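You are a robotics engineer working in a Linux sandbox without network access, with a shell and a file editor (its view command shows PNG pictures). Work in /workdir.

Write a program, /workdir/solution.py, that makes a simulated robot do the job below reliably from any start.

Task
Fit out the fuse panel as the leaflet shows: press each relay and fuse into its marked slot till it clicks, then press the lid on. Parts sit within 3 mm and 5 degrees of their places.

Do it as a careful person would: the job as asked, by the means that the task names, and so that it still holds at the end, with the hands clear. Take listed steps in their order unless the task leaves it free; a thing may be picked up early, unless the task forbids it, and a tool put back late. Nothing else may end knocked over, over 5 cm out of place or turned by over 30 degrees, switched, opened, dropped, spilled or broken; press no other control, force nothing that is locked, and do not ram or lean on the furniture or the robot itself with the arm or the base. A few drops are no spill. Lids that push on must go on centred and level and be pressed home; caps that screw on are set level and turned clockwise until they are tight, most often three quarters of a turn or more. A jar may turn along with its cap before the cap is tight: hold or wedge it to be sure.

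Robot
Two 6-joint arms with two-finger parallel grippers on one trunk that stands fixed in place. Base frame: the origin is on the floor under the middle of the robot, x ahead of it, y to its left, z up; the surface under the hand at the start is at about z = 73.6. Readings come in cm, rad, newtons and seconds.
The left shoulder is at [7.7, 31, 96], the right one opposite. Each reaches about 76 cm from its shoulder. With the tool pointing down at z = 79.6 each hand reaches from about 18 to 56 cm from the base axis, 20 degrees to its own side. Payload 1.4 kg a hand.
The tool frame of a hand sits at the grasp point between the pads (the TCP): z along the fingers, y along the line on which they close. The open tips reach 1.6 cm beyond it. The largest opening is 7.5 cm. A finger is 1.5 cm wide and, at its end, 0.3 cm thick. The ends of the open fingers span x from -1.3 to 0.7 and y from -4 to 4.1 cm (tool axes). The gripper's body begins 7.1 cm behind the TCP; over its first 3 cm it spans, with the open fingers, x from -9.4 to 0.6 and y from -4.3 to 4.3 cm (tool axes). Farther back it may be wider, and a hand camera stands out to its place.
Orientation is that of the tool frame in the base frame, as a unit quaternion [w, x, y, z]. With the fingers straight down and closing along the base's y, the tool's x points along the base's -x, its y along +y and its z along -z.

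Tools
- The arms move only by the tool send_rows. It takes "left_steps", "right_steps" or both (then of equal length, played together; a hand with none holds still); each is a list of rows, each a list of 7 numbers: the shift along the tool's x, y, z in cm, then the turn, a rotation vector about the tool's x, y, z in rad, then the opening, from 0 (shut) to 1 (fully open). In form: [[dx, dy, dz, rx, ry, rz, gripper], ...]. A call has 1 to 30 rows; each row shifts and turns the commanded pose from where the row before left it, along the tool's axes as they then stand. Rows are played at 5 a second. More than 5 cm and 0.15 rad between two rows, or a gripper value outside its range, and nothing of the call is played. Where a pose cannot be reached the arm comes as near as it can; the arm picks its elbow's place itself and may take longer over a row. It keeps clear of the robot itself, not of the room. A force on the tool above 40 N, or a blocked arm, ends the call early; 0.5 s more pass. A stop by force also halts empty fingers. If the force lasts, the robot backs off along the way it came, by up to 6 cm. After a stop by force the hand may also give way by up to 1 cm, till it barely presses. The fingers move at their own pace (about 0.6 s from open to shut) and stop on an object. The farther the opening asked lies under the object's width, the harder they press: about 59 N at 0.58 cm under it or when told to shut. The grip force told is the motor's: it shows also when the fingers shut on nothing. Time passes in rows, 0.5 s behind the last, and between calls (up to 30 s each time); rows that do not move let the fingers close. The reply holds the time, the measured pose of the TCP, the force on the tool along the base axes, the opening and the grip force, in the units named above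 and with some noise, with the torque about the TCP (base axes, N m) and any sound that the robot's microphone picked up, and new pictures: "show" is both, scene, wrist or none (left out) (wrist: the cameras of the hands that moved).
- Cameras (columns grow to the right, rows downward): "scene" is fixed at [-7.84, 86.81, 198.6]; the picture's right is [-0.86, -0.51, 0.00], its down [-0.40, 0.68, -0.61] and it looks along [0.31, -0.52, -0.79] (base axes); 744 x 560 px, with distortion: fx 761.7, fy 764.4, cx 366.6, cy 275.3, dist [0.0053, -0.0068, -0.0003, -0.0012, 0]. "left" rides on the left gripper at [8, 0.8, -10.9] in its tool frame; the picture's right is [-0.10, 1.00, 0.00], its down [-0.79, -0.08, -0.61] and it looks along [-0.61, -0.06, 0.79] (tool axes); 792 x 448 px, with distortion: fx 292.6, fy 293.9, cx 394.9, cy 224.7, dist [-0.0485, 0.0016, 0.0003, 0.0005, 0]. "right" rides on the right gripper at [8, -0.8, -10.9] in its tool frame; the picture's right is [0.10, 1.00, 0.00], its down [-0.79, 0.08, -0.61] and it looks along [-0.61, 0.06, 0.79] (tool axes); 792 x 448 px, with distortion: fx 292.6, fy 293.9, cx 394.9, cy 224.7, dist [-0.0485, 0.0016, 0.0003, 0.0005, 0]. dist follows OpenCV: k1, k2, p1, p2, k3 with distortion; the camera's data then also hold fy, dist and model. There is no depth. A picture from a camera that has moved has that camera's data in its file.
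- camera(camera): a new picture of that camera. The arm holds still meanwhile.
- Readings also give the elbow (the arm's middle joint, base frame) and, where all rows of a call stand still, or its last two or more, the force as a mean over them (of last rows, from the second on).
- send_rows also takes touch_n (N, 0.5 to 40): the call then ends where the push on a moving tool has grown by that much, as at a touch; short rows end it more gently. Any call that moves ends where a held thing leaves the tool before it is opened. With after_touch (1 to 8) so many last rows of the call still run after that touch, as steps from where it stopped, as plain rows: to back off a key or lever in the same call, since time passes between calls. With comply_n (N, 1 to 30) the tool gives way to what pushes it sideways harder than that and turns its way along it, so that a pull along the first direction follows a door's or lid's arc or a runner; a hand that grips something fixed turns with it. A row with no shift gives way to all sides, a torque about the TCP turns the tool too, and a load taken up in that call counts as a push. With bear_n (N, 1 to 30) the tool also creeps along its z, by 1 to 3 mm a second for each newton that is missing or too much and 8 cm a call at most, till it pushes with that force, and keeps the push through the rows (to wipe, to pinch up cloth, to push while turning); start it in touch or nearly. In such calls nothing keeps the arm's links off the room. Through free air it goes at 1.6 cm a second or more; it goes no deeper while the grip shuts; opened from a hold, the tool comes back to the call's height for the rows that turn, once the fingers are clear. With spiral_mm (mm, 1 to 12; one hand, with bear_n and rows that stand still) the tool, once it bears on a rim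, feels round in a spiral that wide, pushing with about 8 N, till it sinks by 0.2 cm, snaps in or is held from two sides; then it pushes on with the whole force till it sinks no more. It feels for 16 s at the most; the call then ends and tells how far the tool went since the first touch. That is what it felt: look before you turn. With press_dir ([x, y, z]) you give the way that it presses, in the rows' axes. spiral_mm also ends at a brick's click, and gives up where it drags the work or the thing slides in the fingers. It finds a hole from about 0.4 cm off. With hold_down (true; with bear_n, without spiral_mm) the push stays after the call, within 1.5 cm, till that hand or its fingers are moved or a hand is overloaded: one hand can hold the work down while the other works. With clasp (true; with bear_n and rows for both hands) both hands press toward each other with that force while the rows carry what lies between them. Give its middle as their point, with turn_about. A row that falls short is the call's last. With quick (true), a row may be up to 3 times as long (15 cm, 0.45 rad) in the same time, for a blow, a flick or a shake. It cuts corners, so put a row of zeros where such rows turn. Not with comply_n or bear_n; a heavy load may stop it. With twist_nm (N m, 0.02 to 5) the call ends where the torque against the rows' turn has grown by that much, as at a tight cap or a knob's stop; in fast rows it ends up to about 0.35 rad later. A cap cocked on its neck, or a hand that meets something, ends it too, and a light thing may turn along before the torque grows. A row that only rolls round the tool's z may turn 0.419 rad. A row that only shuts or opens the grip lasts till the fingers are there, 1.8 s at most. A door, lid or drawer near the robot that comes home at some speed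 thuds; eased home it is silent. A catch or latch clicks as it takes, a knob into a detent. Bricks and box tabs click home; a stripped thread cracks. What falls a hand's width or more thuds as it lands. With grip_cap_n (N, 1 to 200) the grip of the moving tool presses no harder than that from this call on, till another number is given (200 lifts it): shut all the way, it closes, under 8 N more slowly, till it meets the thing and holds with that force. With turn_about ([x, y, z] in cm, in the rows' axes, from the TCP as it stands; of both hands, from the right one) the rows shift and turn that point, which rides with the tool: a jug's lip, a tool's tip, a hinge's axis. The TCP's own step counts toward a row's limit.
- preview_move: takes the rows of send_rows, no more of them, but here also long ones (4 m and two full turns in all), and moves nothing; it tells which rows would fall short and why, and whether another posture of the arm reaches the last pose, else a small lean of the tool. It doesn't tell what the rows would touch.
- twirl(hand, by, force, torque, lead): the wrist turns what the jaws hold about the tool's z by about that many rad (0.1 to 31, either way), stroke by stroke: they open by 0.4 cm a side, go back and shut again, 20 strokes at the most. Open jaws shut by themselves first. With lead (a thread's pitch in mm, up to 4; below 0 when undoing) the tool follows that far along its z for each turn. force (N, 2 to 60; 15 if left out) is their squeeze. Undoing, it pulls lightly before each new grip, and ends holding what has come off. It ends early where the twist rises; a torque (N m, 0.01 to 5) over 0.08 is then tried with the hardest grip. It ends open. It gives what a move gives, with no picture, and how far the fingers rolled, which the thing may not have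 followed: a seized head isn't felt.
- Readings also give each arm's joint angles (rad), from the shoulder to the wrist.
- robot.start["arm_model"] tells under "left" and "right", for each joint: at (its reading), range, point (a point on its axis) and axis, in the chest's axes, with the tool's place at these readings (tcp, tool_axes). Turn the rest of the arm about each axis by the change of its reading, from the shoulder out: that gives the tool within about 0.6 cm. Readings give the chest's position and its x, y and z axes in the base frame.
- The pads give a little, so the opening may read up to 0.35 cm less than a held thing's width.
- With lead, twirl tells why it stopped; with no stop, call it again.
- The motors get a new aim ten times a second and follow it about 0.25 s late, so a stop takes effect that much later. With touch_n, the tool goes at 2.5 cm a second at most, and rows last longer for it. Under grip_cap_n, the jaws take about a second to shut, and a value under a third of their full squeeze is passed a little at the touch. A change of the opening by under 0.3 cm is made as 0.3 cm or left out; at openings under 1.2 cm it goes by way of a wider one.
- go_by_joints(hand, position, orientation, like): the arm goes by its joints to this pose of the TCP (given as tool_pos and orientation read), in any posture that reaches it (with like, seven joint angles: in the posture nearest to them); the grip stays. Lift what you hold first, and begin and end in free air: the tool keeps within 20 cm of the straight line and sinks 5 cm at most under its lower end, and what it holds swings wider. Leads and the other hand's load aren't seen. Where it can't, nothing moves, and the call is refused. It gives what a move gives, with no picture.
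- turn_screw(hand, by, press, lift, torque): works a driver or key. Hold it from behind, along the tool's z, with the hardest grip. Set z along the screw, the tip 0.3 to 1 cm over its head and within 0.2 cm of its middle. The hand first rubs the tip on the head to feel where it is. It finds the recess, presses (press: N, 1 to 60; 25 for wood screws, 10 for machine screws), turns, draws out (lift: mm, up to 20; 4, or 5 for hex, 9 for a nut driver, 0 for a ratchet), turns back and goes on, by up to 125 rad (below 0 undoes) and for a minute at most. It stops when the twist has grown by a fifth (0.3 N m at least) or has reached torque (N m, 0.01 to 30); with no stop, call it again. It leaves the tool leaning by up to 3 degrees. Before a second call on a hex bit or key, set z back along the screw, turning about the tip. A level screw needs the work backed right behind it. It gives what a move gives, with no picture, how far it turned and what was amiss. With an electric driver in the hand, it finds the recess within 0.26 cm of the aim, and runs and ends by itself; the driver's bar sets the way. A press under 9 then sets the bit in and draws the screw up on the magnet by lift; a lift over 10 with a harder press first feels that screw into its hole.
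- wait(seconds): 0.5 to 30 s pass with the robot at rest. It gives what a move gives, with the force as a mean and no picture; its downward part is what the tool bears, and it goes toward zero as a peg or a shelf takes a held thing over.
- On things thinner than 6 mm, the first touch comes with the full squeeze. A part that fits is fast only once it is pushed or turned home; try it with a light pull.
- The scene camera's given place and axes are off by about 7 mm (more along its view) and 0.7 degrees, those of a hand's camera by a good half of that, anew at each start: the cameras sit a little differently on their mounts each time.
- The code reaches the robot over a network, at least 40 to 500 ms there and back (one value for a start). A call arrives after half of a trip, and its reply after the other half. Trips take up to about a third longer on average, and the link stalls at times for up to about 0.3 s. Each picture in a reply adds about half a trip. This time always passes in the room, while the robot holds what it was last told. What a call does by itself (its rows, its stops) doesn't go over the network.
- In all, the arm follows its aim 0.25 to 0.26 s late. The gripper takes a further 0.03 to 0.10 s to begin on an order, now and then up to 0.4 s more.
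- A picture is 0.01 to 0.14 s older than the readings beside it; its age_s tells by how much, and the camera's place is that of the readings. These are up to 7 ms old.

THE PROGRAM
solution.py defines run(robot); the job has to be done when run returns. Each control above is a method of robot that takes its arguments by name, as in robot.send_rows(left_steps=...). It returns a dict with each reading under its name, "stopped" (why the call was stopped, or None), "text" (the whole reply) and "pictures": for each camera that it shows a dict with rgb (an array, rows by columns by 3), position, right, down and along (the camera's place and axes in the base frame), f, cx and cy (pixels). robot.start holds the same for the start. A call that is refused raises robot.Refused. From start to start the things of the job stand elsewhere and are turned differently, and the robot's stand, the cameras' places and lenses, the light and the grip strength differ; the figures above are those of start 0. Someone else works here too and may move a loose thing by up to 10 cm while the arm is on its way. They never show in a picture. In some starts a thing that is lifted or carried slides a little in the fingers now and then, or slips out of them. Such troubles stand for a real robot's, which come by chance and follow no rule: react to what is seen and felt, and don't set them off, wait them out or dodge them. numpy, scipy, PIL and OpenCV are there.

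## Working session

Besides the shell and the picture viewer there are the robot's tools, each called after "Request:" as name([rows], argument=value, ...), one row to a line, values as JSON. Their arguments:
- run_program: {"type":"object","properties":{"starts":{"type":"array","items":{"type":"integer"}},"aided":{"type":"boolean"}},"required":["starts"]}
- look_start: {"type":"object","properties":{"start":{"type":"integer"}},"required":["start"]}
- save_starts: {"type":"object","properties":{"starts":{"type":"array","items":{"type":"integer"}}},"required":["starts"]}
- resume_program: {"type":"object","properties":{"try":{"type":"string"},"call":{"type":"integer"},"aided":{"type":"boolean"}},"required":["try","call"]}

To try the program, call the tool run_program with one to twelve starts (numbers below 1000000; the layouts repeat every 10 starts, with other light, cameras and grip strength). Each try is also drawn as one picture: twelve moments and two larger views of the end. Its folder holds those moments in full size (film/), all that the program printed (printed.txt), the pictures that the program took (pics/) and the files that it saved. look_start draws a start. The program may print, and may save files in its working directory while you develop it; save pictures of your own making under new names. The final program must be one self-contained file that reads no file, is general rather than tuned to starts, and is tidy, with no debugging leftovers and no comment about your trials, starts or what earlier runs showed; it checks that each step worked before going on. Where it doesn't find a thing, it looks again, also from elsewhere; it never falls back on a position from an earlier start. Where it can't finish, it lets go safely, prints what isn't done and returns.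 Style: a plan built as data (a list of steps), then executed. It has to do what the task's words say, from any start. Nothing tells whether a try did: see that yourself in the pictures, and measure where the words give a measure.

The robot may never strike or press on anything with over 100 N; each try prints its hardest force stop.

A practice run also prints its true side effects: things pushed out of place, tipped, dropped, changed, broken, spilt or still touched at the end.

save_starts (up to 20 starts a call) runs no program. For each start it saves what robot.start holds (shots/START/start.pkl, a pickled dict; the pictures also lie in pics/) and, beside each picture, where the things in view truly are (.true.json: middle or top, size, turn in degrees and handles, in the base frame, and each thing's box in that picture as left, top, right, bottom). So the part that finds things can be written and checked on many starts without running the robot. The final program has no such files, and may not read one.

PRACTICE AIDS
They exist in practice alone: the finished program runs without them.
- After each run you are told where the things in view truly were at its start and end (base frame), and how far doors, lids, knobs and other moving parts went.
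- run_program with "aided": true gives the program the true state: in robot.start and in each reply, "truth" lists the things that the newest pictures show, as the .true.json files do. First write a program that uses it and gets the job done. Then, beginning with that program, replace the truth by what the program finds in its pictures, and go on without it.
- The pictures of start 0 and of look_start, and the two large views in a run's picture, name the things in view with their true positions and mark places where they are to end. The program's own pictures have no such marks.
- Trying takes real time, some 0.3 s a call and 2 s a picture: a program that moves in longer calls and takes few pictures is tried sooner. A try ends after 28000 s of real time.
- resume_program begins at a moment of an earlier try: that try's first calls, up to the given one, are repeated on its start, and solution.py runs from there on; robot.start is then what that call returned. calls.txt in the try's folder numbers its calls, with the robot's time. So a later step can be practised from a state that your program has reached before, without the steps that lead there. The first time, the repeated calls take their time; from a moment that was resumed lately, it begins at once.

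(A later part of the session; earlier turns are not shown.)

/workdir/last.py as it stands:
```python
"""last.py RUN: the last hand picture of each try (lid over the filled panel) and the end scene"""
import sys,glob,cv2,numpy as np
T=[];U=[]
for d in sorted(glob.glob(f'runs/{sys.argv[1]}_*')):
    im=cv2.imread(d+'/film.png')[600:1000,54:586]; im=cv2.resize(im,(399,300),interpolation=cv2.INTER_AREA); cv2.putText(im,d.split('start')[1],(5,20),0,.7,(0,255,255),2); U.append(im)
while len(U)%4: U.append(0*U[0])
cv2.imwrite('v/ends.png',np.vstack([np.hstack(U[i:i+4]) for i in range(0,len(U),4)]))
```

Request:
run_program(starts=[67,819537,247,14])

```text
start 67: the program ran to its end; ended at 1820 s after 758 calls; force stops 0; side effects: none; picture: runs/051_start67/film.png
truly, at the start (base frame, cm): relay middle [54.0, -10.2, 76.0], turned 97.0 degrees; relay middle [49.1, -32.9, 76.0], turned 173.0 degrees; relay middle [47.4, -24.4, 76.0], turned 0.0 degrees; relay middle [62.6, -45.4, 76.0], turned -142.0 degrees; relay middle [53.9, 4.0, 76.0], turned -126.0 degrees; maxi fuse middle [53.4, 16.8, 75.1], turned 148.0 degrees; maxi fuse middle [53.3, 46.3, 75.1], turned -29.0 degrees; maxi fuse middle [74.5, 41.3, 75.1], turned 107.0 degrees; maxi fuse middle [41.1, 18.3, 75.1], turned 20.0 degrees; maxi fuse middle [54.6, -2.1, 75.1], turned 26.0 degrees; maxi fuse middle [69.9, 21.4, 75.1], turned 74.0 degrees; maxi fuse middle [51.0, 27.2, 75.1], turned 117.0 degrees; maxi fuse middle [69.6, 47.4, 75.1], turned 157.0 degrees; maxi fuse middle [78.3, 11.8, 75.1], turned 62.0 degrees; maxi fuse middle [42.4, 12.7, 75.1], turned 58.0 degrees; fuse panel lid middle [79.2, -31.8, 78.1], turned -67.0 degrees
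truly, at the end (base frame, cm): relay middle [69.9, 10.9, 79.4], turned -81.0 degrees; relay middle [70.6, 6.6, 79.5], turned 99.0 degrees; maxi fuse middle [65.6, 10.3, 79.1], turned 99.0 degrees; maxi fuse middle [63.3, -3.5, 79.1], turned 99.0 degrees; maxi fuse middle [64.0, -7.9, 79.1], turned 99.0 degrees; fuse panel lid middle [66.9, 1.5, 81.0], turned -81.0 degrees
Setback: the lid has slid in the fingers.
Setback: the FAN is not where it was.

start 819537: the program ran to its end; ended at 2048 s after 748 calls; force stops 0; side effects: none; picture: runs/051_start819537/film.png
truly, at the start (base frame, cm): relay middle [54.0, -10.2, 76.2], turned 97.0 degrees; relay middle [49.1, -32.9, 76.2], turned 173.0 degrees; relay middle [47.4, -24.4, 76.2], turned 0.0 degrees; relay middle [62.6, -45.4, 76.2], turned -142.0 degrees; relay middle [53.9, 4.0, 76.2], turned -126.0 degrees; maxi fuse middle [53.4, 16.8, 75.2], turned 148.0 degrees; maxi fuse middle [53.3, 46.3, 75.2], turned -29.0 degrees; maxi fuse middle [74.5, 41.3, 75.2], turned 107.0 degrees; maxi fuse middle [41.1, 18.3, 75.2], turned 20.0 degrees; maxi fuse middle [54.6, -2.1, 75.2], turned 26.0 degrees; maxi fuse middle [69.9, 21.4, 75.2], turned 74.0 degrees; maxi fuse middle [51.0, 27.2, 75.2], turned 117.0 degrees; maxi fuse middle [69.6, 47.4, 75.2], turned 157.0 degrees; maxi fuse middle [78.3, 11.8, 75.2], turned 62.0 degrees; maxi fuse middle [42.4, 12.7, 75.2], turned 58.0 degrees; fuse panel lid middle [79.2, -31.8, 78.3], turned -67.0 degrees
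truly, at the end (base frame, cm): relay middle [69.9, 10.9, 79.6], turned -81.0 degrees; relay middle [70.6, 6.6, 79.6], turned 99.0 degrees; relay middle [71.3, 2.2, 79.6], turned 99.0 degrees; relay middle [72.7, -6.5, 79.6], turned 99.0 degrees; relay middle [72.0, -2.1, 79.7], turned 99.0 degrees; maxi fuse middle [68.3, -7.2, 79.3], turned 99.0 degrees; maxi fuse middle [67.6, -2.8, 79.3], turned 99.0 degrees; maxi fuse middle [67.0, 1.5, 79.3], turned 99.0 degrees; maxi fuse middle [66.3, 5.9, 79.3], turned 99.0 degrees; fuse panel lid middle [66.9, 1.5, 81.1], turned -81.0 degrees
Setback: the lid has slid in the fingers.
Setback: the lid is not where it was.
Setback: the PUMP is not where it was.

start 247: the program ran to its end; ended at 1818 s after 717 calls; force stops 0; side effects: none; picture: runs/051_start247/film.png
truly, at the start (base frame, cm): relay middle [54.0, -10.3, 76.1], turned 97.0 degrees; relay middle [49.1, -32.9, 76.1], turned 173.0 degrees; relay middle [47.4, -24.4, 76.1], turned 0.0 degrees; relay middle [62.6, -45.5, 76.1], turned -142.0 degrees; relay middle [53.9, 4.0, 76.1], turned -126.0 degrees; maxi fuse middle [53.4, 16.8, 75.1], turned 148.0 degrees; maxi fuse middle [53.4, 46.3, 75.1], turned -29.0 degrees; maxi fuse middle [74.5, 41.2, 75.1], turned 107.0 degrees; maxi fuse middle [41.1, 18.3, 75.1], turned 20.0 degrees; maxi fuse middle [54.6, -2.1, 75.1], turned 26.0 degrees; maxi fuse middle [69.9, 21.4, 75.1], turned 74.0 degrees; maxi fuse middle [51.1, 27.2, 75.1], turned 117.0 degrees; maxi fuse middle [69.7, 47.4, 75.1], turned 157.0 degrees; maxi fuse middle [78.3, 11.8, 75.1], turned 62.0 degrees; maxi fuse middle [42.4, 12.7, 75.1], turned 58.0 degrees; fuse panel lid middle [79.2, -31.8, 78.2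], turned -67.0 degrees
truly, at the end (base frame, cm): maxi fuse middle [68.3, -7.1, 79.2], turned 99.0 degrees; maxi fuse middle [67.6, -2.9, 79.2], turned 99.0 degrees; maxi fuse middle [66.9, 1.5, 79.2], turned 99.0 degrees; maxi fuse middle [66.3, 5.9, 79.2], turned 99.0 degrees; fuse panel lid middle [67.0, 1.5, 81.0], turned -81.0 degrees

start 14: the program ran to its end; ended at 1506 s after 637 calls; force stops 0; side effects: none; picture: runs/051_start14/film.png
truly, at the start (base frame, cm): relay middle [61.2, -24.4, 75.5], turned -150.0 degrees; relay middle [59.5, 5.4, 75.5], turned 91.0 degrees; relay middle [50.1, 7.2, 75.8], turned -61.0 degrees; relay middle [39.1, -12.5, 75.5], turned 53.0 degrees; relay middle [35.3, 13.0, 75.5], turned -123.0 degrees; maxi fuse middle [54.0, 46.6, 74.6], turned -128.0 degrees; maxi fuse middle [41.9, 8.2, 74.6], turned -168.0 degrees; maxi fuse middle [34.6, 19.7, 74.6], turned -11.0 degrees; maxi fuse middle [24.1, 41.0, 74.6], turned -115.0 degrees; maxi fuse middle [64.3, 28.3, 74.6], turned 4.0 degrees; maxi fuse middle [29.7, 31.6, 74.6], turned -37.0 degrees; maxi fuse middle [64.8, 56.4, 74.6], turned -52.0 degrees; maxi fuse middle [60.3, 63.2, 74.6], turned -103.0 degrees; maxi fuse middle [36.1, 34.9, 74.6], turned 113.0 degrees; maxi fuse middle [36.7, 26.8, 74.6], turned -159.0 degrees; fuse panel lid middle [76.7, -10.9, 77.6], turned -50.0 degrees
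truly, at the end (base frame, cm): maxi fuse middle [48.4, 13.4, 78.7], turned 105.0 degrees; maxi fuse middle [46.1, 21.9, 78.7], turned 105.0 degrees; maxi fuse middle [47.3, 17.7, 78.7], turned 105.0 degrees; fuse panel lid middle [50.4, 23.0, 80.5], turned 105.0 degrees; fuse stand middle [41.3, 51.6, 75.0], turned -75.0 degrees
Setback: the MAIN has slid in the fingers.
Setback: the lid has slid in the fingers.
```

```bash
cd /workdir && python3 last.py 051
```

```text
(no output)
```

View /workdir/v/ends.png

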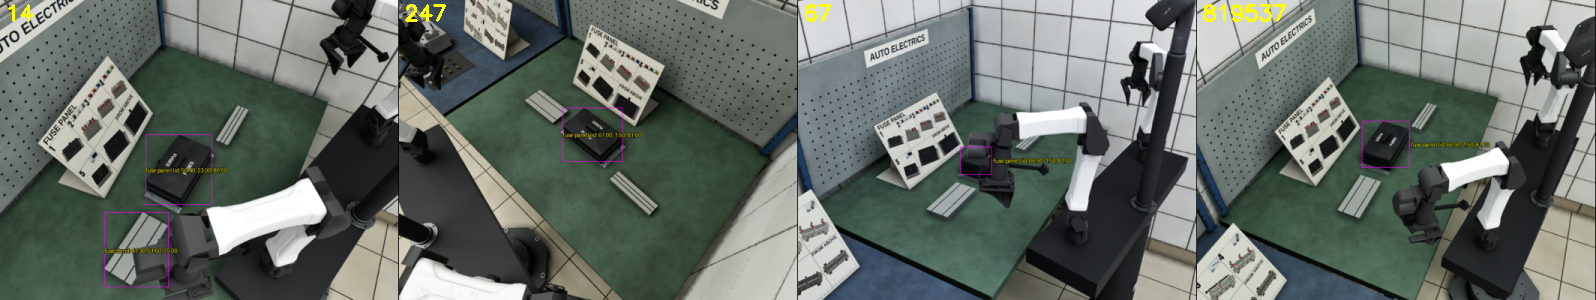

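Request:
run_program(starts=[140,141,142,143,144,145,146,147,148,149])

```text
start 140: the program ran to its end; ended at 1591 s after 654 calls; force stops 0; side effects: none; picture: runs/052_start140/film.png
truly, at the start (base frame, cm): relay middle [39.7, -37.4, 76.2], turned 27.0 degrees; relay middle [57.3, -38.9, 76.2], turned 147.0 degrees; relay middle [35.1, -19.0, 76.2], turned 5.0 degrees; relay middle [36.6, -58.9, 76.2], turned 79.0 degrees; relay middle [28.4, -37.3, 76.2], turned 34.0 degrees; maxi fuse middle [35.6, 13.7, 75.2], turned -39.0 degrees; maxi fuse middle [65.3, -20.5, 75.2], turned 76.0 degrees; maxi fuse middle [38.3, 21.3, 75.2], turned 20.0 degrees; maxi fuse middle [57.6, 9.0, 75.2], turned 12.0 degrees; maxi fuse middle [33.3, 8.0, 75.2], turned 89.0 degrees; maxi fuse middle [64.8, 3.6, 75.2], turned 125.0 degrees; maxi fuse middle [67.3, -4.5, 75.2], turned -127.0 degrees; maxi fuse middle [35.6, -8.5, 75.2], turned 99.0 degrees; maxi fuse middle [58.9, 23.2, 75.2], turned 10.0 degrees; maxi fuse middle [40.4, 28.1, 75.2], turned 60.0 degrees; fuse panel lid middle [74.1, -56.0, 78.3], turned 52.0 degrees
truly, at the end (base frame, cm): relay middle [57.2, -12.3, 79.6], turned 96.0 degrees; relay middle [57.6, -16.7, 79.6], turned 96.0 degrees; relay middle [58.5, -25.4, 79.6], turned -84.0 degrees; relay middle [58.1, -21.0, 79.6], turned -84.0 degrees; maxi fuse middle [52.3, -8.4, 79.3], turned 96.0 degrees; maxi fuse middle [52.8, -12.7, 79.3], turned 96.0 degrees; maxi fuse middle [53.2, -17.1, 79.3], turned 96.0 degrees; maxi fuse middle [53.7, -21.4, 79.3], turned 96.0 degrees; maxi fuse middle [54.1, -25.8, 79.4], turned 96.0 degrees; maxi fuse middle [48.0, -8.8, 79.3], turned 96.0 degrees; maxi fuse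 middle [48.9, -17.6, 79.4], turned 96.0 degrees; maxi fuse middle [48.4, -13.2, 79.3], turned 96.0 degrees; maxi fuse middle [49.3, -21.9, 79.3], turned 96.0 degrees; maxi fuse middle [49.7, -26.3, 79.3], turned 96.0 degrees; fuse panel lid middle [53.2, -17.1, 81.1], turned 96.0 degrees; relay stand middle [48.8, -47.7, 75.7], turned -84.0 degrees
Setback: the 20 A is not where it was.
Setback: the FAN has slid in the fingers.
Setback: the lid is not where it was.

start 141: the program ran to its end; ended at 1243 s after 517 calls; force stops 0; side effects: none; picture: runs/052_start141/film.png
truly, at the start (base frame, cm): relay middle [36.7, -10.5, 75.5], turned 162.0 degrees; relay middle [52.5, -37.5, 75.5], turned 154.0 degrees; relay middle [35.4, -55.7, 75.5], turned -148.0 degrees; relay middle [37.9, -20.0, 75.5], turned -86.0 degrees; relay middle [46.5, -31.7, 75.5], turned -119.0 degrees; maxi fuse middle [38.1, 23.2, 74.6], turned -86.0 degrees; maxi fuse middle [69.7, -9.1, 74.6], turned -2.0 degrees; maxi fuse middle [57.5, 37.3, 74.6], turned 58.0 degrees; maxi fuse middle [74.0, 11.0, 74.6], turned 102.0 degrees; maxi fuse middle [67.1, 9.5, 74.6], turned 14.0 degrees; maxi fuse middle [40.1, 5.1, 74.6], turned -69.0 degrees; maxi fuse middle [52.9, 30.4, 74.6], turned -81.0 degrees; maxi fuse middle [30.1, 4.2, 74.6], turned -88.0 degrees; maxi fuse middle [41.3, -5.2, 74.6], turned 157.0 degrees; maxi fuse middle [40.0, 16.4, 74.6], turned 170.0 degrees; fuse panel lid middle [58.3, -56.3, 77.6], turned 87.0 degrees
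truly, at the end (base frame, cm): relay middle [58.1, -3.6, 78.9], turned -100.0 degrees; relay middle [57.3, -7.9, 78.9], turned -100.0 degrees; relay middle [56.5, -12.2, 78.9], turned -100.0 degrees; relay middle [55.7, -16.6, 78.9], turned -100.0 degrees; relay middle [54.9, -20.9, 78.9], turned -100.0 degrees; maxi fuse middle [53.7, -2.8, 78.7], turned 80.0 degrees; maxi fuse middle [52.9, -7.1, 78.6], turned 80.0 degrees; maxi fuse middle [47.0, -15.0, 78.7], turned 80.0 degrees; maxi fuse middle [51.4, -15.8, 78.7], turned 80.0 degrees; maxi fuse middle [50.6, -20.1, 78.8], turned 80.0 degrees; maxi fuse middle [46.3, -19.3, 78.7], turned 80.0 degrees; maxi fuse middle [47.8, -10.7, 78.6], turned 80.0 degrees; maxi fuse middle [48.6, -6.3, 78.6], turned 80.0 degrees; maxi fuse middle [52.1, -11.5, 78.6], turned 80.0 degrees; maxi fuse middle [49.4, -2.0, 78.7], turned 80.0 degrees; fuse panel lid middle [52.2, -11.4, 80.5], turned 80.0 degrees
Setback: the fingers missed the 40 A.

start 142: the program ran to its end; ended at 1324 s after 541 calls; force stops 0; side effects: none; picture: runs/052_start142/film.png
truly, at the start (base frame, cm): relay middle [30.0, -20.1, 74.5], turned -12.0 degrees; relay middle [48.4, -12.9, 74.8], turned -88.0 degrees; relay middle [31.3, -29.7, 74.5], turned -85.0 degrees; relay middle [35.6, 3.1, 74.5], turned 49.0 degrees; relay middle [32.3, -3.8, 74.5], turned -63.0 degrees; maxi fuse middle [67.2, -4.5, 73.5], turned -4.0 degrees; maxi fuse middle [54.7, 19.0, 73.5], turned 167.0 degrees; maxi fuse middle [70.7, 31.8, 73.5], turned -97.0 degrees; maxi fuse middle [61.1, 27.0, 73.5], turned 154.0 degrees; maxi fuse middle [37.7, 11.1, 73.5], turned 102.0 degrees; maxi fuse middle [26.7, 9.8, 73.5], turned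 3.0 degrees; maxi fuse middle [63.4, 13.6, 73.5], turned -16.0 degrees; maxi fuse middle [41.0, 19.0, 73.5], turned 96.0 degrees; maxi fuse middle [61.0, 21.6, 73.5], turned 175.0 degrees; maxi fuse middle [26.9, 43.6, 73.5], turned -27.0 degrees; fuse panel lid middle [64.0, -30.3, 76.6], turned 96.0 degrees
truly, at the end (base frame, cm): relay middle [55.4, 11.0, 77.9], turned 92.0 degrees; relay middle [55.5, 6.5, 77.8], turned 92.0 degrees; relay middle [55.6, 2.1, 77.9], turned -88.0 degrees; relay middle [55.9, -6.7, 77.9], turned 92.0 degrees; relay middle [55.8, -2.3, 77.9], turned -88.0 degrees; maxi fuse middle [51.5, -6.8, 77.7], turned 92.0 degrees; maxi fuse middle [51.1, 6.4, 77.6], turned 92.0 degrees; maxi fuse middle [51.2, 2.0, 77.6], turned 92.0 degrees; maxi fuse middle [51.4, -2.4, 77.6], turned 92.0 degrees; maxi fuse middle [51.0, 10.8, 77.6], turned 92.0 degrees; maxi fuse middle [46.6, 10.7, 77.6], turned 92.0 degrees; maxi fuse middle [46.8, 1.8, 77.6], turned 92.0 degrees; maxi fuse middle [46.7, 6.3, 77.6], turned 92.0 degrees; maxi fuse middle [47.0, -2.5, 77.6], turned 92.0 degrees; maxi fuse middle [47.1, -6.9, 77.6], turned 92.0 degrees; fuse panel lid middle [51.2, 2.0, 79.4], turned 92.0 degrees

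start 143: the program ran to its end; ended at 1493 s after 557 calls; force stops 0; side effects: none; picture: runs/052_start143/film.png
truly, at the start (base frame, cm): relay middle [60.9, -24.9, 75.0], turned -143.0 degrees; relay middle [21.8, -31.7, 75.0], turned -157.0 degrees; relay middle [20.8, -39.2, 75.0], turned -144.0 degrees; relay middle [28.1, -10.7, 75.0], turned -27.0 degrees; relay middle [50.3, -27.6, 75.1], turned -131.0 degrees; maxi fuse middle [36.5, 6.0, 74.1], turned 100.0 degrees; maxi fuse middle [61.0, 38.2, 74.1], turned 94.0 degrees; maxi fuse middle [36.6, 37.7, 74.1], turned -22.0 degrees; maxi fuse middle [69.6, 15.6, 74.1], turned -88.0 degrees; maxi fuse middle [57.4, 29.9, 74.1], turned 82.0 degrees; maxi fuse middle [27.2, 15.3, 74.1], turned -12.0 degrees; maxi fuse middle [62.5, 12.3, 74.1], turned -10.0 degrees; maxi fuse middle [43.2, 8.2, 74.1], turned -142.0 degrees; maxi fuse middle [64.9, -12.7, 74.1], turned 99.0 degrees; maxi fuse middle [65.3, 2.6, 74.1], turned -64.0 degrees; fuse panel lid middle [54.8, -43.8, 77.1], turned -96.0 degrees
truly, at the end (base frame, cm): relay middle [53.8, -7.4, 78.5], turned -100.0 degrees; relay middle [54.6, -3.1, 78.4], turned -100.0 degrees; relay middle [53.1, -11.8, 78.5], turned -100.0 degrees; relay middle [52.3, -16.0, 78.4], turned -100.0 degrees; relay middle [51.6, -20.4, 78.5], turned -100.0 degrees; maxi fuse middle [50.3, -2.3, 78.1], turned 80.0 degrees; maxi fuse middle [49.5, -6.6, 78.1], turned 80.0 degrees; maxi fuse middle [43.7, -14.5, 78.1], turned 80.0 degrees; maxi fuse middle [48.0, -15.3, 78.1], turned 80.0 degrees; maxi fuse middle [47.2, -19.7, 78.2], turned 80.0 degrees; maxi fuse middle [46.0, -1.5, 78.2], turned 80.0 degrees; maxi fuse middle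 [44.4, -10.2, 78.2], turned 80.0 degrees; maxi fuse middle [45.2, -5.8, 78.2], turned 80.0 degrees; maxi fuse middle [48.8, -11.0, 78.2], turned 80.0 degrees; maxi fuse middle [42.9, -18.9, 78.1], turned 80.0 degrees; fuse panel lid middle [48.8, -10.9, 80.0], turned -100.0 degrees

start 144: the program ran to its end; ended at 1407 s after 611 calls; force stops 0; side effects: none; picture: runs/052_start144/film.png
truly, at the start (base frame, cm): relay middle [57.6, -30.5, 75.5], turned -150.0 degrees; relay middle [55.9, -0.7, 75.5], turned 91.0 degrees; relay middle [46.5, 1.1, 75.7], turned -61.0 degrees; relay middle [35.6, -18.6, 75.5], turned 53.0 degrees; relay middle [31.7, 6.9, 75.5], turned -123.0 degrees; maxi fuse middle [50.5, 40.5, 74.5], turned -128.0 degrees; maxi fuse middle [38.3, 2.1, 74.5], turned -168.0 degrees; maxi fuse middle [31.0, 13.6, 74.5], turned -11.0 degrees; maxi fuse middle [20.6, 34.9, 74.5], turned -115.0 degrees; maxi fuse middle [60.7, 22.2, 74.5], turned 4.0 degrees; maxi fuse middle [26.2, 25.5, 74.5], turned -37.0 degrees; maxi fuse middle [61.2, 50.3, 74.5], turned -52.0 degrees; maxi fuse middle [56.8, 57.1, 74.5], turned -103.0 degrees; maxi fuse middle [32.6, 28.8, 74.5], turned 113.0 degrees; maxi fuse middle [33.2, 20.7, 74.5], turned -159.0 degrees; fuse panel lid middle [73.1, -17.0, 77.6], turned -50.0 degrees
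truly, at the end (base frame, cm): relay middle [48.8, 26.6, 78.9], turned 105.0 degrees; relay middle [50.0, 22.3, 78.9], turned -75.0 degrees; relay middle [51.1, 18.1, 78.9], turned 105.0 degrees; relay middle [52.2, 13.8, 78.9], turned -75.0 degrees; relay middle [53.3, 9.6, 78.9], turned -75.0 degrees; maxi fuse middle [44.6, 25.5, 78.6], turned 105.0 degrees; maxi fuse middle [45.7, 21.2, 78.7], turned 105.0 degrees; maxi fuse middle [46.8, 16.9, 78.6], turned 105.0 degrees; maxi fuse middle [48.0, 12.7, 78.6], turned 105.0 degrees; maxi fuse middle [49.1, 8.4, 78.6], turned 105.0 degrees; maxi fuse middle [44.8, 7.3, 78.6], turned 105.0 degrees; maxi fuse middle [42.6, 15.7, 78.7], turned 105.0 degrees; maxi fuse middle [41.5, 20.1, 78.6], turned 105.0 degrees; maxi fuse middle [43.7, 11.6, 78.6], turned 105.0 degrees; maxi fuse middle [40.3, 24.3, 78.6], turned 105.0 degrees; fuse panel lid middle [46.9, 16.9, 80.4], turned -75.0 degrees
Setback: the FAN is not where it was.

start 145: the program ran to its end; ended at 1642 s after 647 calls; force stops 0; side effects: none; picture: runs/052_start145/film.png
truly, at the start (base frame, cm): relay middle [53.2, -70.4, 76.3], turned -41.0 degrees; relay middle [40.2, -20.2, 76.3], turned 137.0 degrees; relay middle [31.2, -32.9, 76.3], turned -51.0 degrees; relay middle [66.9, -31.8, 76.3], turned 171.0 degrees; relay middle [47.2, -33.7, 76.6], turned -91.0 degrees; maxi fuse middle [42.6, -14.0, 75.3], turned -68.0 degrees; maxi fuse middle [39.6, -31.4, 75.3], turned 126.0 degrees; maxi fuse middle [41.5, -5.9, 75.3], turned -174.0 degrees; maxi fuse middle [66.2, -2.4, 75.3], turned 17.0 degrees; maxi fuse middle [61.7, 3.5, 75.3], turned 71.0 degrees; maxi fuse middle [36.3, 6.6, 75.3], turned 51.0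 degrees; maxi fuse middle [55.3, -3.0, 75.3], turned 61.0 degrees; maxi fuse middle [65.8, -10.3, 75.3], turned -5.0 degrees; maxi fuse middle [73.1, 12.6, 75.3], turned -104.0 degrees; maxi fuse middle [63.0, 12.9, 75.3], turned -44.0 degrees; fuse panel lid middle [58.5, -47.9, 78.4], turned -89.0 degrees
truly, at the end (base frame, cm): relay middle [59.3, -14.7, 79.7], turned 89.0 degrees; relay middle [59.2, -19.0, 79.7], turned -91.0 degrees; relay middle [59.1, -23.5, 79.7], turned 89.0 degrees; maxi fuse middle [54.9, -14.6, 79.4], turned 89.0 degrees; maxi fuse middle [54.8, -19.0, 79.4], turned 89.0 degrees; maxi fuse middle [50.6, -10.1, 79.4], turned 89.0 degrees; maxi fuse middle [50.5, -14.5, 79.5], turned 89.0 degrees; maxi fuse middle [50.2, -27.6, 79.4], turned 89.0 degrees; fuse panel lid middle [54.8, -18.9, 81.2], turned -91.0 degrees; relay stand middle [46.7, -48.8, 75.8], turned -91.0 degrees
Setback: the 30 A is not where it was.
Setback: the 30 A is not where it was.

start 146: the program ran to its end; ended at 1356 s after 599 calls; force stops 0; side effects: none; picture: runs/052_start146/film.png
truly, at the start (base frame, cm): relay middle [28.8, -45.6, 74.4], turned -131.0 degrees; relay middle [28.6, -55.7, 74.4], turned 110.0 degrees; relay middle [33.6, -34.0, 74.4], turned 7.0 degrees; relay middle [28.0, -63.8, 74.4], turned 160.0 degrees; relay middle [39.4, -66.1, 74.4], turned -1.0 degrees; maxi fuse middle [36.2, -11.8, 73.5], turned -8.0 degrees; maxi fuse middle [36.9, -3.6, 73.5], turned 18.0 degrees; maxi fuse middle [56.8, 29.6, 73.5], turned -10.0 degrees; maxi fuse middle [66.7, -12.7, 73.5], turned 34.0 degrees; maxi fuse middle [71.3, 1.7, 73.5], turned 132.0 degrees; maxi fuse middle [60.7, -2.3, 73.5],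 turned 91.0 degrees; maxi fuse middle [59.5, -28.3, 73.5], turned 101.0 degrees; maxi fuse middle [62.5, 3.9, 73.5], turned 96.0 degrees; maxi fuse middle [45.5, 23.9, 73.5], turned -117.0 degrees; maxi fuse middle [47.0, -2.1, 73.5], turned 79.0 degrees; fuse panel lid middle [61.5, -50.8, 76.5], turned -5.0 degrees
truly, at the end (base frame, cm): relay middle [56.0, -12.3, 77.9], turned -97.0 degrees; relay middle [55.5, -16.7, 77.8], turned -97.0 degrees; relay middle [54.9, -21.0, 77.8], turned -97.0 degrees; maxi fuse middle [45.6, -24.3, 77.6], turned 83.0 degrees; maxi fuse middle [51.1, -16.1, 77.7], turned 83.0 degrees; maxi fuse middle [51.7, -11.8, 77.6], turned 83.0 degrees; maxi fuse middle [45.1, -28.6, 77.6], turned 83.0 degrees; maxi fuse middle [46.8, -15.6, 77.6], turned 83.0 degrees; maxi fuse middle [47.3, -11.2, 77.6], turned 83.0 degrees; fuse panel lid middle [50.6, -20.5, 79.4], turned 83.0 degrees; relay stand middle [39.3, -49.2, 73.9], turned -97.0 degrees
Setback: the 30 A is not where it was.
Setback: the 60 A is not where it was.

start 147: the program ran to its end; ended at 1605 s after 637 calls; force stops 0; side effects: none; picture: runs/052_start147/film.png
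truly, at the start (base frame, cm): relay middle [54.0, -10.2, 76.3], turned 97.0 degrees; relay middle [49.1, -32.9, 76.3], turned 173.0 degrees; relay middle [47.4, -24.4, 76.3], turned 0.0 degrees; relay middle [62.6, -45.4, 76.3], turned -142.0 degrees; relay middle [53.9, 4.0, 76.3], turned -126.0 degrees; maxi fuse middle [53.4, 16.8, 75.3], turned 148.0 degrees; maxi fuse middle [53.3, 46.3, 75.3], turned -29.0 degrees; maxi fuse middle [74.5, 41.3, 75.3], turned 107.0 degrees; maxi fuse middle [41.1, 18.3, 75.3], turned 20.0 degrees; maxi fuse middle [54.6, -2.1, 75.3], turned 26.0 degrees; maxi fuse middle [69.9, 21.4, 75.3], turned 74.0 degrees; maxi fuse middle [51.0, 27.2, 75.3], turned 117.0 degrees; maxi fuse middle [69.6, 47.4, 75.3], turned 157.0 degrees; maxi fuse middle [78.3, 11.8, 75.3], turned 62.0 degrees; maxi fuse middle [42.4, 12.7, 75.3], turned 58.0 degrees; fuse panel lid middle [79.2, -31.8, 78.4], turned -67.0 degrees
truly, at the end (base frame, cm): relay middle [69.9, 10.9, 79.8], turned -81.0 degrees; relay middle [70.6, 6.6, 79.7], turned 99.0 degrees; relay middle [71.3, 2.2, 79.7], turned 99.0 degrees; relay middle [72.7, -6.5, 79.7], turned 99.0 degrees; relay middle [72.0, -2.1, 79.7], turned 99.0 degrees; maxi fuse middle [68.3, -7.2, 79.4], turned 99.0 degrees; maxi fuse middle [67.6, -2.8, 79.4], turned 99.0 degrees; maxi fuse middle [66.9, 1.6, 79.4], turned 99.0 degrees; maxi fuse middle [66.3, 5.9, 79.4], turned 99.0 degrees; maxi fuse middle [65.6, 10.3, 79.4], turned 99.0 degrees; maxi fuse middle [37.6, 4.7, 75.3], turned 30.0 degrees; maxi fuse middle [51.0, 27.2, 75.3], turned 117.0 degrees; maxi fuse middle [51.0, 49.2, 75.3], turned 164.0 degrees; maxi fuse middle [35.7, 22.7, 75.3], turned 6.0 degrees; maxi fuse middle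 [61.2, 9.6, 79.4], turned 99.0 degrees; fuse panel lid middle [39.6, -10.0, 78.4], turned -86.0 degrees
Not done: fit 30 A into slot 2 of row 3 (it is out of sight or reach).
Not done: fit 30 A into slot 3 of row 3 (it is out of sight or reach).
Not done: fit 50 A into slot 4 of row 3 (it is out of sight or reach).
Not done: fit 20 A into slot 5 of row 3 (it is out of sight or reach).
Not done: press the lid on (an earlier step is not done).

start 148: the program ran to its end; ended at 2311 s after 905 calls; force stops 0; side effects: none; picture: runs/052_start148/film.png
truly, at the start (base frame, cm): relay middle [63.0, -7.9, 76.1], turned -46.0 degrees; relay middle [46.8, 7.6, 76.1], turned -97.0 degrees; relay middle [68.5, -40.8, 76.1], turned -10.0 degrees; relay middle [55.0, -4.8, 76.1], turned -18.0 degrees; relay middle [49.8, -18.7, 76.1], turned -71.0 degrees; maxi fuse middle [86.9, 33.8, 75.1], turned 17.0 degrees; maxi fuse middle [48.2, -4.7, 75.1], turned 95.0 degrees; maxi fuse middle [82.8, 40.7, 75.1], turned 43.0 degrees; maxi fuse middle [76.3, 26.6, 75.1], turned -124.0 degrees; maxi fuse middle [56.4, 30.8, 75.1], turned -104.0 degrees; maxi fuse middle [81.1, 17.3, 75.1], turned -125.0 degrees; maxi fuse middle [65.3, 23.4, 75.4], turned 44.0 degrees; maxi fuse middle [56.3, 16.5, 75.1], turned -18.0 degrees; maxi fuse middle [87.0, 25.2, 75.1], turned 180.0 degrees; maxi fuse middle [43.7, 28.9, 75.1], turned -21.0 degrees; fuse panel lid middle [73.6, -20.6, 78.2], turned 87.0 degrees
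truly, at the end (base frame, cm): fuse panel lid middle [67.4, 8.4, 81.0], turned 88.0 degrees
Setback: the 30 A is not where it was.
Setback: the 30 A is not where it was.
Setback: the lid has slid in the fingers.

start 149: the program ran to its end; ended at 1328 s after 565 calls; force stops 0; side effects: none; picture: runs/052_start149/film.png
truly, at the start (base frame, cm): relay middle [31.6, -24.8, 75.3], turned 26.0 degrees; relay middle [64.6, 3.5, 75.3], turned 136.0 degrees; relay middle [56.8, -25.8, 75.3], turned 13.0 degrees; relay middle [63.5, 12.2, 75.3], turned -8.0 degrees; relay middle [37.0, -5.9, 75.3], turned 15.0 degrees; maxi fuse middle [28.5, 11.9, 74.4], turned 128.0 degrees; maxi fuse middle [59.7, 19.2, 74.4], turned -169.0 degrees; maxi fuse middle [56.9, 37.5, 74.4], turned -80.0 degrees; maxi fuse middle [30.7, 18.5, 74.4], turned 99.0 degrees; maxi fuse middle [33.8, 4.4, 74.4], turned -55.0 degrees; maxi fuse middle [30.9, 26.2, 74.4], turned 153.0 degrees; maxi fuse middle [29.8, 40.0, 74.4], turned 160.0 degrees; maxi fuse middle [49.7, 46.9, 74.4], turned 19.0 degrees; maxi fuse middle [60.8, 26.7, 74.4], turned 68.0 degrees; maxi fuse middle [35.8, 13.4, 74.4], turned 39.0 degrees; fuse panel lid middle [74.8, -26.0, 77.4], turned -142.0 degrees
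truly, at the end (base frame, cm): maxi fuse middle [46.7, -1.4, 78.5], turned 101.0 degrees; fuse panel lid middle [49.3, 8.1, 80.3], turned -79.0 degrees; fuse stand middle [42.0, 37.3, 74.8], turned -79.0 degrees
Setback: the PUMP has slid in the fingers.
Setback: the PUMP has slid in the fingers.
```

```bash
cd /workdir && python3 last.py 052; cat runs/052_start147/printed.txt; tail -60 runs/052_start147/calls.txt | cut -c1-220; ls runs/052_start147/pics | tail -40
```

```text
Not done: fit 30 A into slot 2 of row 3 (it is out of sight or reach).
Not done: fit 30 A into slot 3 of row 3 (it is out of sight or reach).
Not done: fit 50 A into slot 4 of row 3 (it is out of sight or reach).
Not done: fit 20 A into slot 5 of row 3 (it is out of sight or reach).
Not done: press the lid on (an earlier step is not done).
578 1461.1 s send_rows
579 1462.2 s send_rows
580 1464.0 s send_rows
581 1470.5 s send_rows
582 1474.8 s send_rows
583 1475.7 s go_by_joints
584 1477.5 s send_rows
585 1479.1 s send_rows
586 1480.5 s send_rows
587 1481.5 s send_rows
588 1483.5 s send_rows
589 1487.8 s send_rows
590 1488.7 s go_by_joints
591 1490.6 s send_rows
592 1492.0 s send_rows
593 1493.0 s send_rows
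594 1494.9 s send_rows
595 1498.5 s send_rows
596 1499.5 s go_by_joints
597 1501.3 s send_rows
598 1502.8 s send_rows
599 1504.3 s send_rows
600 1506.3 s send_rows
601 1511.0 s send_rows
602 1511.9 s go_by_joints
603 1514.1 s send_rows
604 1515.4 s send_rows
605 1521.9 s send_rows
606 1523.1 s send_rows
607 1524.3 s send_rows
608 1525.6 s send_rows
609 1527.0 s send_rows
610 1528.2 s send_rows
611 1529.3 s send_rows
612 1531.1 s send_rows
613 1538.8 s send_rows
614 1539.7 s go_by_joints
615 1541.6 s send_rows
616 1543.0 s send_rows
617 1544.4 s send_rows
618 1546.0 s send_rows
619 1552.7 s send_rows
620 1553.5 s send_rows
621 1554.7 s send_rows
622 1556.5 s send_rows
623 1557.6 s send_rows
624 1564.9 s send_rows
625 1565.8 s go_by_joints
626 1567.7 s send_rows
627 1569.1 s send_rows
628 1570.7 s send_rows
629 1572.6 s send_rows
630 1573.4 s send_rows
631 1576.4 s send_rows
632 1577.3 s go_by_joints
633 1579.1 s send_rows
634 1580.5 s send_rows
635 1581.6 s send_rows
636 1583.4 s send_rows
637 1605.4 s send_rows
609_left.json
609_left.png
611_left.json
611_left.png
618_right.json
618_right.png
620_right.json
620_right.png
622_right.json
622_right.png
624_right.json
624_right.png
637_left.json
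637_left.png
640_left.json
640_left.png
643_left.json
643_left.png
645_left.json
645_left.png
651_left.json
651_left.png
653_left.json
653_left.png
655_left.json
655_left.png
657_left.json
657_left.png
669_left.json
669_left.png
680_left.json
680_left.png
681_left.json
681_left.png
685_left.json
685_left.png
687_left.json
687_left.png
688_left.json
688_left.png
```

View /workdir/runs/052_start147/film.png

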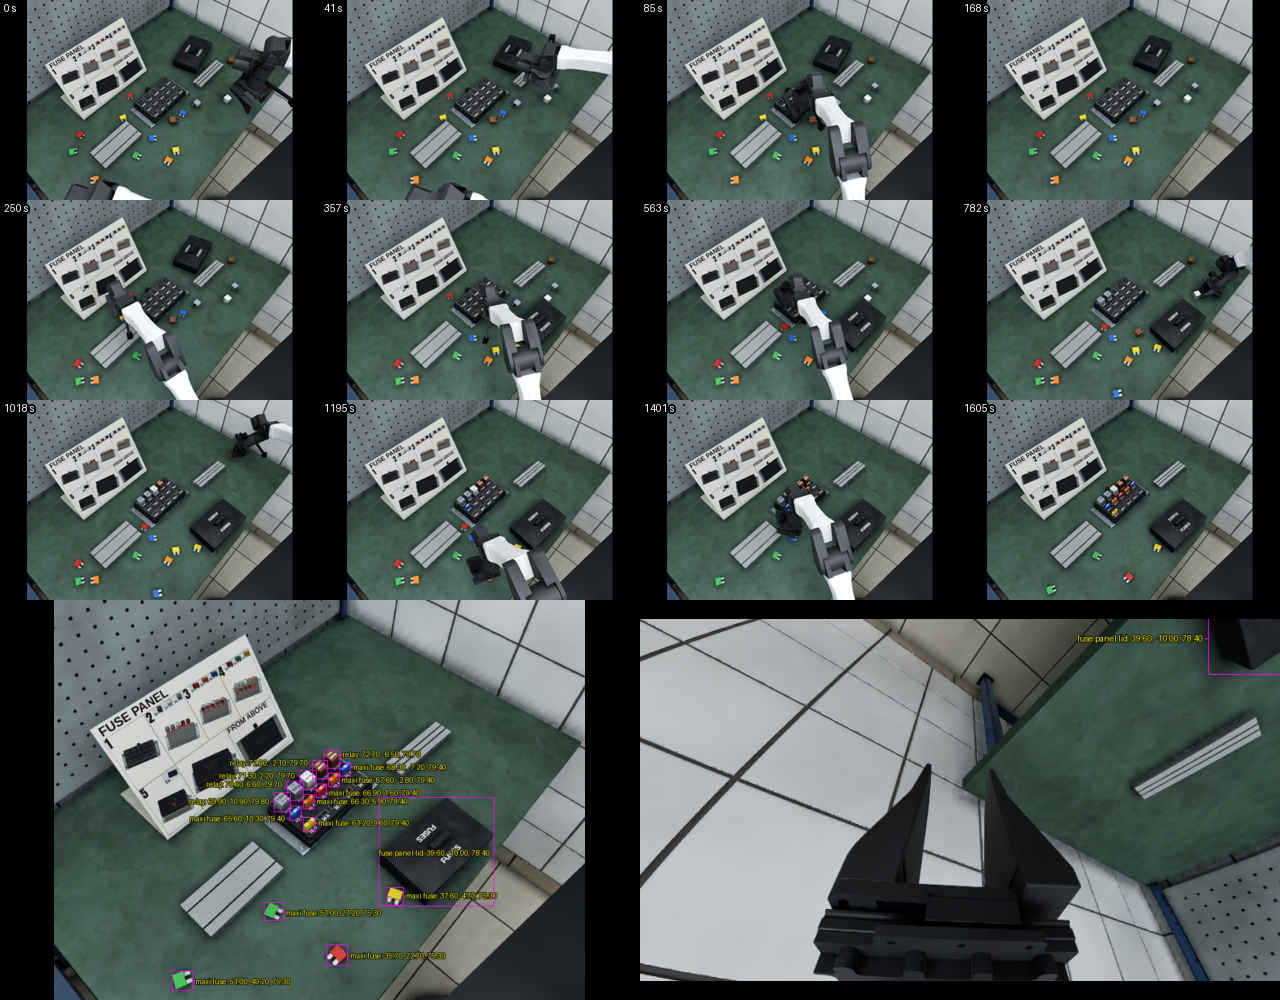

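View /workdir/v/ends.png

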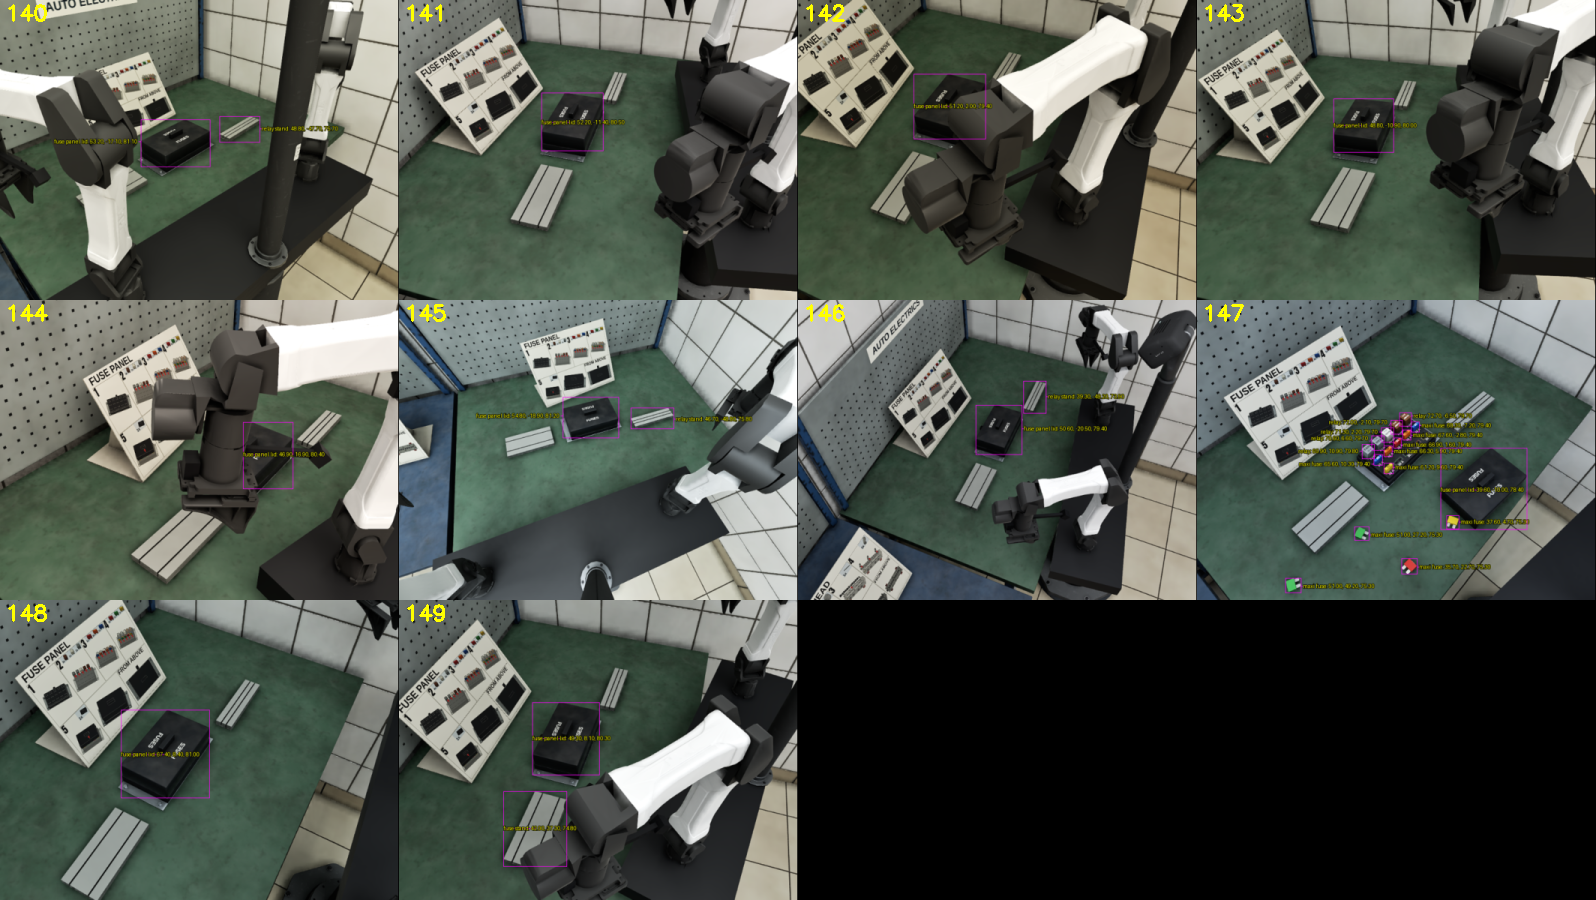

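```bash
cd /workdir && ls src && grep -n "out of sight" solution.py && sed -n 2040,2259p solution.py
```

```text
10_geometry.py
20_things.py
30_arm.py
40_views.py
50_panel.py
60_bench.py
70_spotting.py
80_moving.py
82_looking.py
84_finding.py
86_planning.py
90_handling.py
94_fitting.py
99_run.py
zz_dev.py
2084:        reason, self.failed = "it is out of sight or reach", {arm: [] for arm in self.arms}
            self.leave_seated(arm, seat)
        if not thing.clicked:
            raise Setback(f"the {thing.kind} does not click")


# ---------------------------------------------------------------- the job

ATTEMPTS = 20
ELBOW_ROOM = 14.0
SLOTS = list(np.ndindex(3, 5))
FITTED_PARTS = Shape(((0, 0, 1), (6, 10.5, 1.6)))
# A picture or a plan that leaves nothing to reckon with counts as a setback, too.
TROUBLES = (Setback, ValueError, IndexError, ZeroDivisionError, cv2.error)


def first_possible(moves, default=Move(np.inf)):
    return next((move for move in moves if np.isfinite(move.cost)), default)


class Worker(Fitter):
    """Does the steps of the job, planning anew after each move and each setback."""

    def __init__(self, robot):
        super().__init__(robot)
        self.upset = False

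    def recover(self):
        """Gets the hands empty and off the work."""
        for arm in self.arms:
            thing = arm.load
            if arm.adrift:
                arm.anchor()
            if thing and arm.width < 0.5:
                thing.pose = shifted(thing.pose, (arm.pose[:3, 3] - thing.place) * [1, 1, 0])
                thing.lost, arm.load = True, None
            if arm.load:
                self.rise(arm)
                self.make(self.plan_put_down(arm))
            elif arm.pose[2, 3] < self.bench.level + 11:
                self.let_go(arm, FINGER_ROOM * (arm.opening < arm.width - 0.3))
        self.upset = any(arm.adrift for arm in self.arms)

    def persist(self, next_move, attempts=ATTEMPTS):
        """Makes move after move, till there is no next one."""
        reason, self.failed = "it is out of sight or reach", {arm: [] for arm in self.arms}
        for _ in range(attempts):
            try:
                if self.upset:
                    self.recover()
                move = next_move()
                if move is None:
                    return
                if np.isinf(move.cost):
                    break
                self.make(move)
            except TROUBLES as trouble:
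                print(f"Setback: {trouble}.")
                self.upset, reason = True, trouble
        raise Setback(reason)

    def make(self, move):
        """Makes the move. The posture in which it fails is shunned from then on."""
        start = move.thing.pose
        try:
            getattr(self, move.action)(move)
        except Setback:
            self.failed[move.arm].append(move.arm.kin.solve((move.goal if move.arm.load else start) @ move.grasp))
            raise

    def find_lost(self):
        for thing in self.loose():
            if thing.lost:
                self.search(thing)

    def seat(self, row, column):
        return self.panel.pose @ frame(origin=slot_centre(row, column) + (FUSE if row else RELAY).half * UP)

    def plan_move(self, things, seat, direct=True):
        """The easiest move that brings one of the things nearer to the seat. Sliding is for want of a good grasp."""
        moves = [self.plan_carry(thing, seat, direct) for thing in things]
        if all(move.cost > 9 or move.thing.shape is LID for move in moves):
            moves += [self.plan_slide(thing, seat) for thing in things if not thing.seated]
        return easiest(moves)

    def plan_clearing(self, lid, pose):
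        """Takes away a part that lies where the lid would have to be put down on its way to that pose."""
        parts = [thing for thing in self.loose() if thing.small]
        with self.bench.imagined(less=parts):
            move = self.plan_carry(lid, pose)
        if np.isinf(move.cost):
            return move
        room = apply(move.goal, 0.6 * LID.points)
        in_the_way = [part for part in parts if length(room - part.place).min() < 9]
        return easiest(self.plan_carry(part, self.seat(1, 2), False, room) for part in in_the_way)

    def plan_rake(self, part, lid):
        """A part beyond the fingers' reach is drawn in with the lid, which may have to be taken anew first."""
        poses, pulls, costs = self.rakings(part, lid)
        if np.isinf(costs).all():
            return Move(np.inf)
        move = self.plan_move([lid], poses[costs.argmin()])
        if np.isinf(move.cost):
            return self.plan_clearing(lid, poses[costs.argmin()])
        return replace(move, action="rake", part=part, pull=pulls[costs.argmin()]) if move.action == "fit" else move

    def remedies(self, things, seat, direct=True):
        """Moves in the order of choice: of one of the things, of a part that hems them in, of the lid as a rake."""
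        yield self.plan_move(things, seat, direct)
        lying = [thing for thing in things if not thing.seated]
        for thing, other in product(lying, self.loose()):
            if other not in things and length(apply(other.pose, other.shape.points) - thing.place).min() < ELBOW_ROOM:
                yield self.plan_move([other], self.seat(1, 2), direct=False)
        for thing, lid in product(lying, self.loose("lid")):
            if thing.small and self.reach(thing.place) > 66:
                yield self.plan_rake(thing, lid)

    def plan_aside(self, thing):
        """A move that helps the thing to a handy place on the bench."""
        return first_possible(self.remedies([thing], self.seat(1, 2), direct=False))

    def gather(self):
        """Brings in the parts that could not be grasped where they lie once the panel is full, as far as it can."""
        def next_move():
            self.find_lost()
            with self.bench.imagined(more=[Thing("parts", FITTED_PARTS, self.panel.pose)]):
                awkward = [thing for thing in self.loose() if thing.small and np.isinf(self.least_effort(thing))]
            return first_possible(map(self.plan_aside, sorted(awkward, key=lambda thing: self.reach(thing.place))), None)

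        with suppress(Setback):
            self.persist(next_move, 3 * ATTEMPTS)

    def occupant(self, kind, seat):
        return next((thing for thing in self.bench.things
                     if thing.seated and thing.shape is shape_of(kind) and length(thing.place - seat[:3, 3]) < PITCH / 2), None)

    def plan_rejection(self, thing):
        """A thing that will not click is taken out again. A pale relay may have been mistaken for the other kind."""
        thing.pushes, kind = 0, {"FAN": "MAIN", "MAIN": "FAN"}.get(thing.kind)
        if kind and sum(other.kind == kind and other.clicked for other in self.bench.things) < LEAFLET[0].count(kind):
            for other in self.loose(kind)[:1]:
                other.kind = thing.kind
            thing.kind = kind
        return self.plan_aside(thing)

    def plan_install(self, kind, seat, twin=None):
        """The next move toward filling the seat, if any.

        Where the hand has no room at the seat for a fuse as it comes off the bench, the fuse goes into the other
        slot of its rating first, and is taken from there anew.
        """
        thing = self.occupant(kind, seat)
        if thing:
            return None if thing.clicked else self.plan_push(thing) if thing.pushes < 2 else self.plan_rejection(thing)
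        self.find_lost()
        if not self.loose(kind):
            self.search(Thing(kind, shape_of(kind), self.panel.pose))
        things, blocker = self.loose(kind), self.blocker(shape_of(kind), seat)
        if blocker:
            return self.plan_aside(blocker)
        if things and twin is not None and np.all(self.outlook(things[0], seat, self.bench.without())[1][2:] > 9):
            return self.plan_install(kind, twin) or self.plan_carry(self.occupant(kind, twin), seat)
        return first_possible(self.remedies(things, seat))

    def fill_slot(self, row, column):
        """Also fills an earlier slot again that has given up its part for this one."""
        kind, seat = LEAFLET[row][column], self.seat(row, column)
        twin = next((slot for slot in SLOTS if LEAFLET[slot[0]][slot[1]] == kind and slot != (row, column)), None)
        self.persist(lambda: self.plan_install(kind, seat, twin and self.seat(*twin)))
        if twin and twin < (row, column):
            self.persist(lambda: self.plan_install(kind, self.seat(*twin)))

    def close_lid(self):
        self.persist(lambda: self.plan_install("lid", raised(self.panel.pose, LID.half[2] - SEAT_DEPTH)))

    def withdraw(self, side):
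        """Whatever a hand still holds after a setback is put down first."""
        self.persist(lambda: self.park(self.arms[side]))


@dataclass(frozen=True)
class Step:
    """A step is begun only when all steps of the earlier stages are done, unless it is always due."""

    stage: int
    title: str
    action: callable
    arguments: tuple = ()
    always: bool = False


PLAN = [
    Step(0, "find the panel", Worker.find_panel),
    Step(1, "look over the bench", Worker.survey),
    Step(2, "learn the arms' errors", Worker.learn_errors),
    Step(3, "find the parts", Worker.take_stock),
    Step(4, "bring the parts within reach", Worker.gather),
    *(Step(5, f"fit {LEAFLET[row][column]} into slot {column + 1} of row {row + 1}", Worker.fill_slot, (row, column))
      for row, column in SLOTS),
    Step(6, "press the lid on", Worker.close_lid),
    Step(7, "take the left hand away", Worker.withdraw, (0,), always=True),
    Step(7, "take the right hand away", Worker.withdraw, (1,), always=True),
]


def execute(worker, plan):
    """Does the steps stage by stage; one that fails gets a second go at the end of its stage. Gives what is left, and why."""
    undone = dict.fromkeys(plan, "an earlier step is not done")
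    for step in sorted(2 * plan, key=lambda step: step.stage):
        if step in undone and (step.always or all(other.stage >= step.stage for other in undone)):
            try:
                step.action(worker, *step.arguments)
                del undone[step]
            except TROUBLES as trouble:
                undone[step] = trouble
    return undone


def run(robot):
    for step, reason in execute(Worker(robot), PLAN).items():
        print(f"Not done: {step.title} ({reason}).")
```

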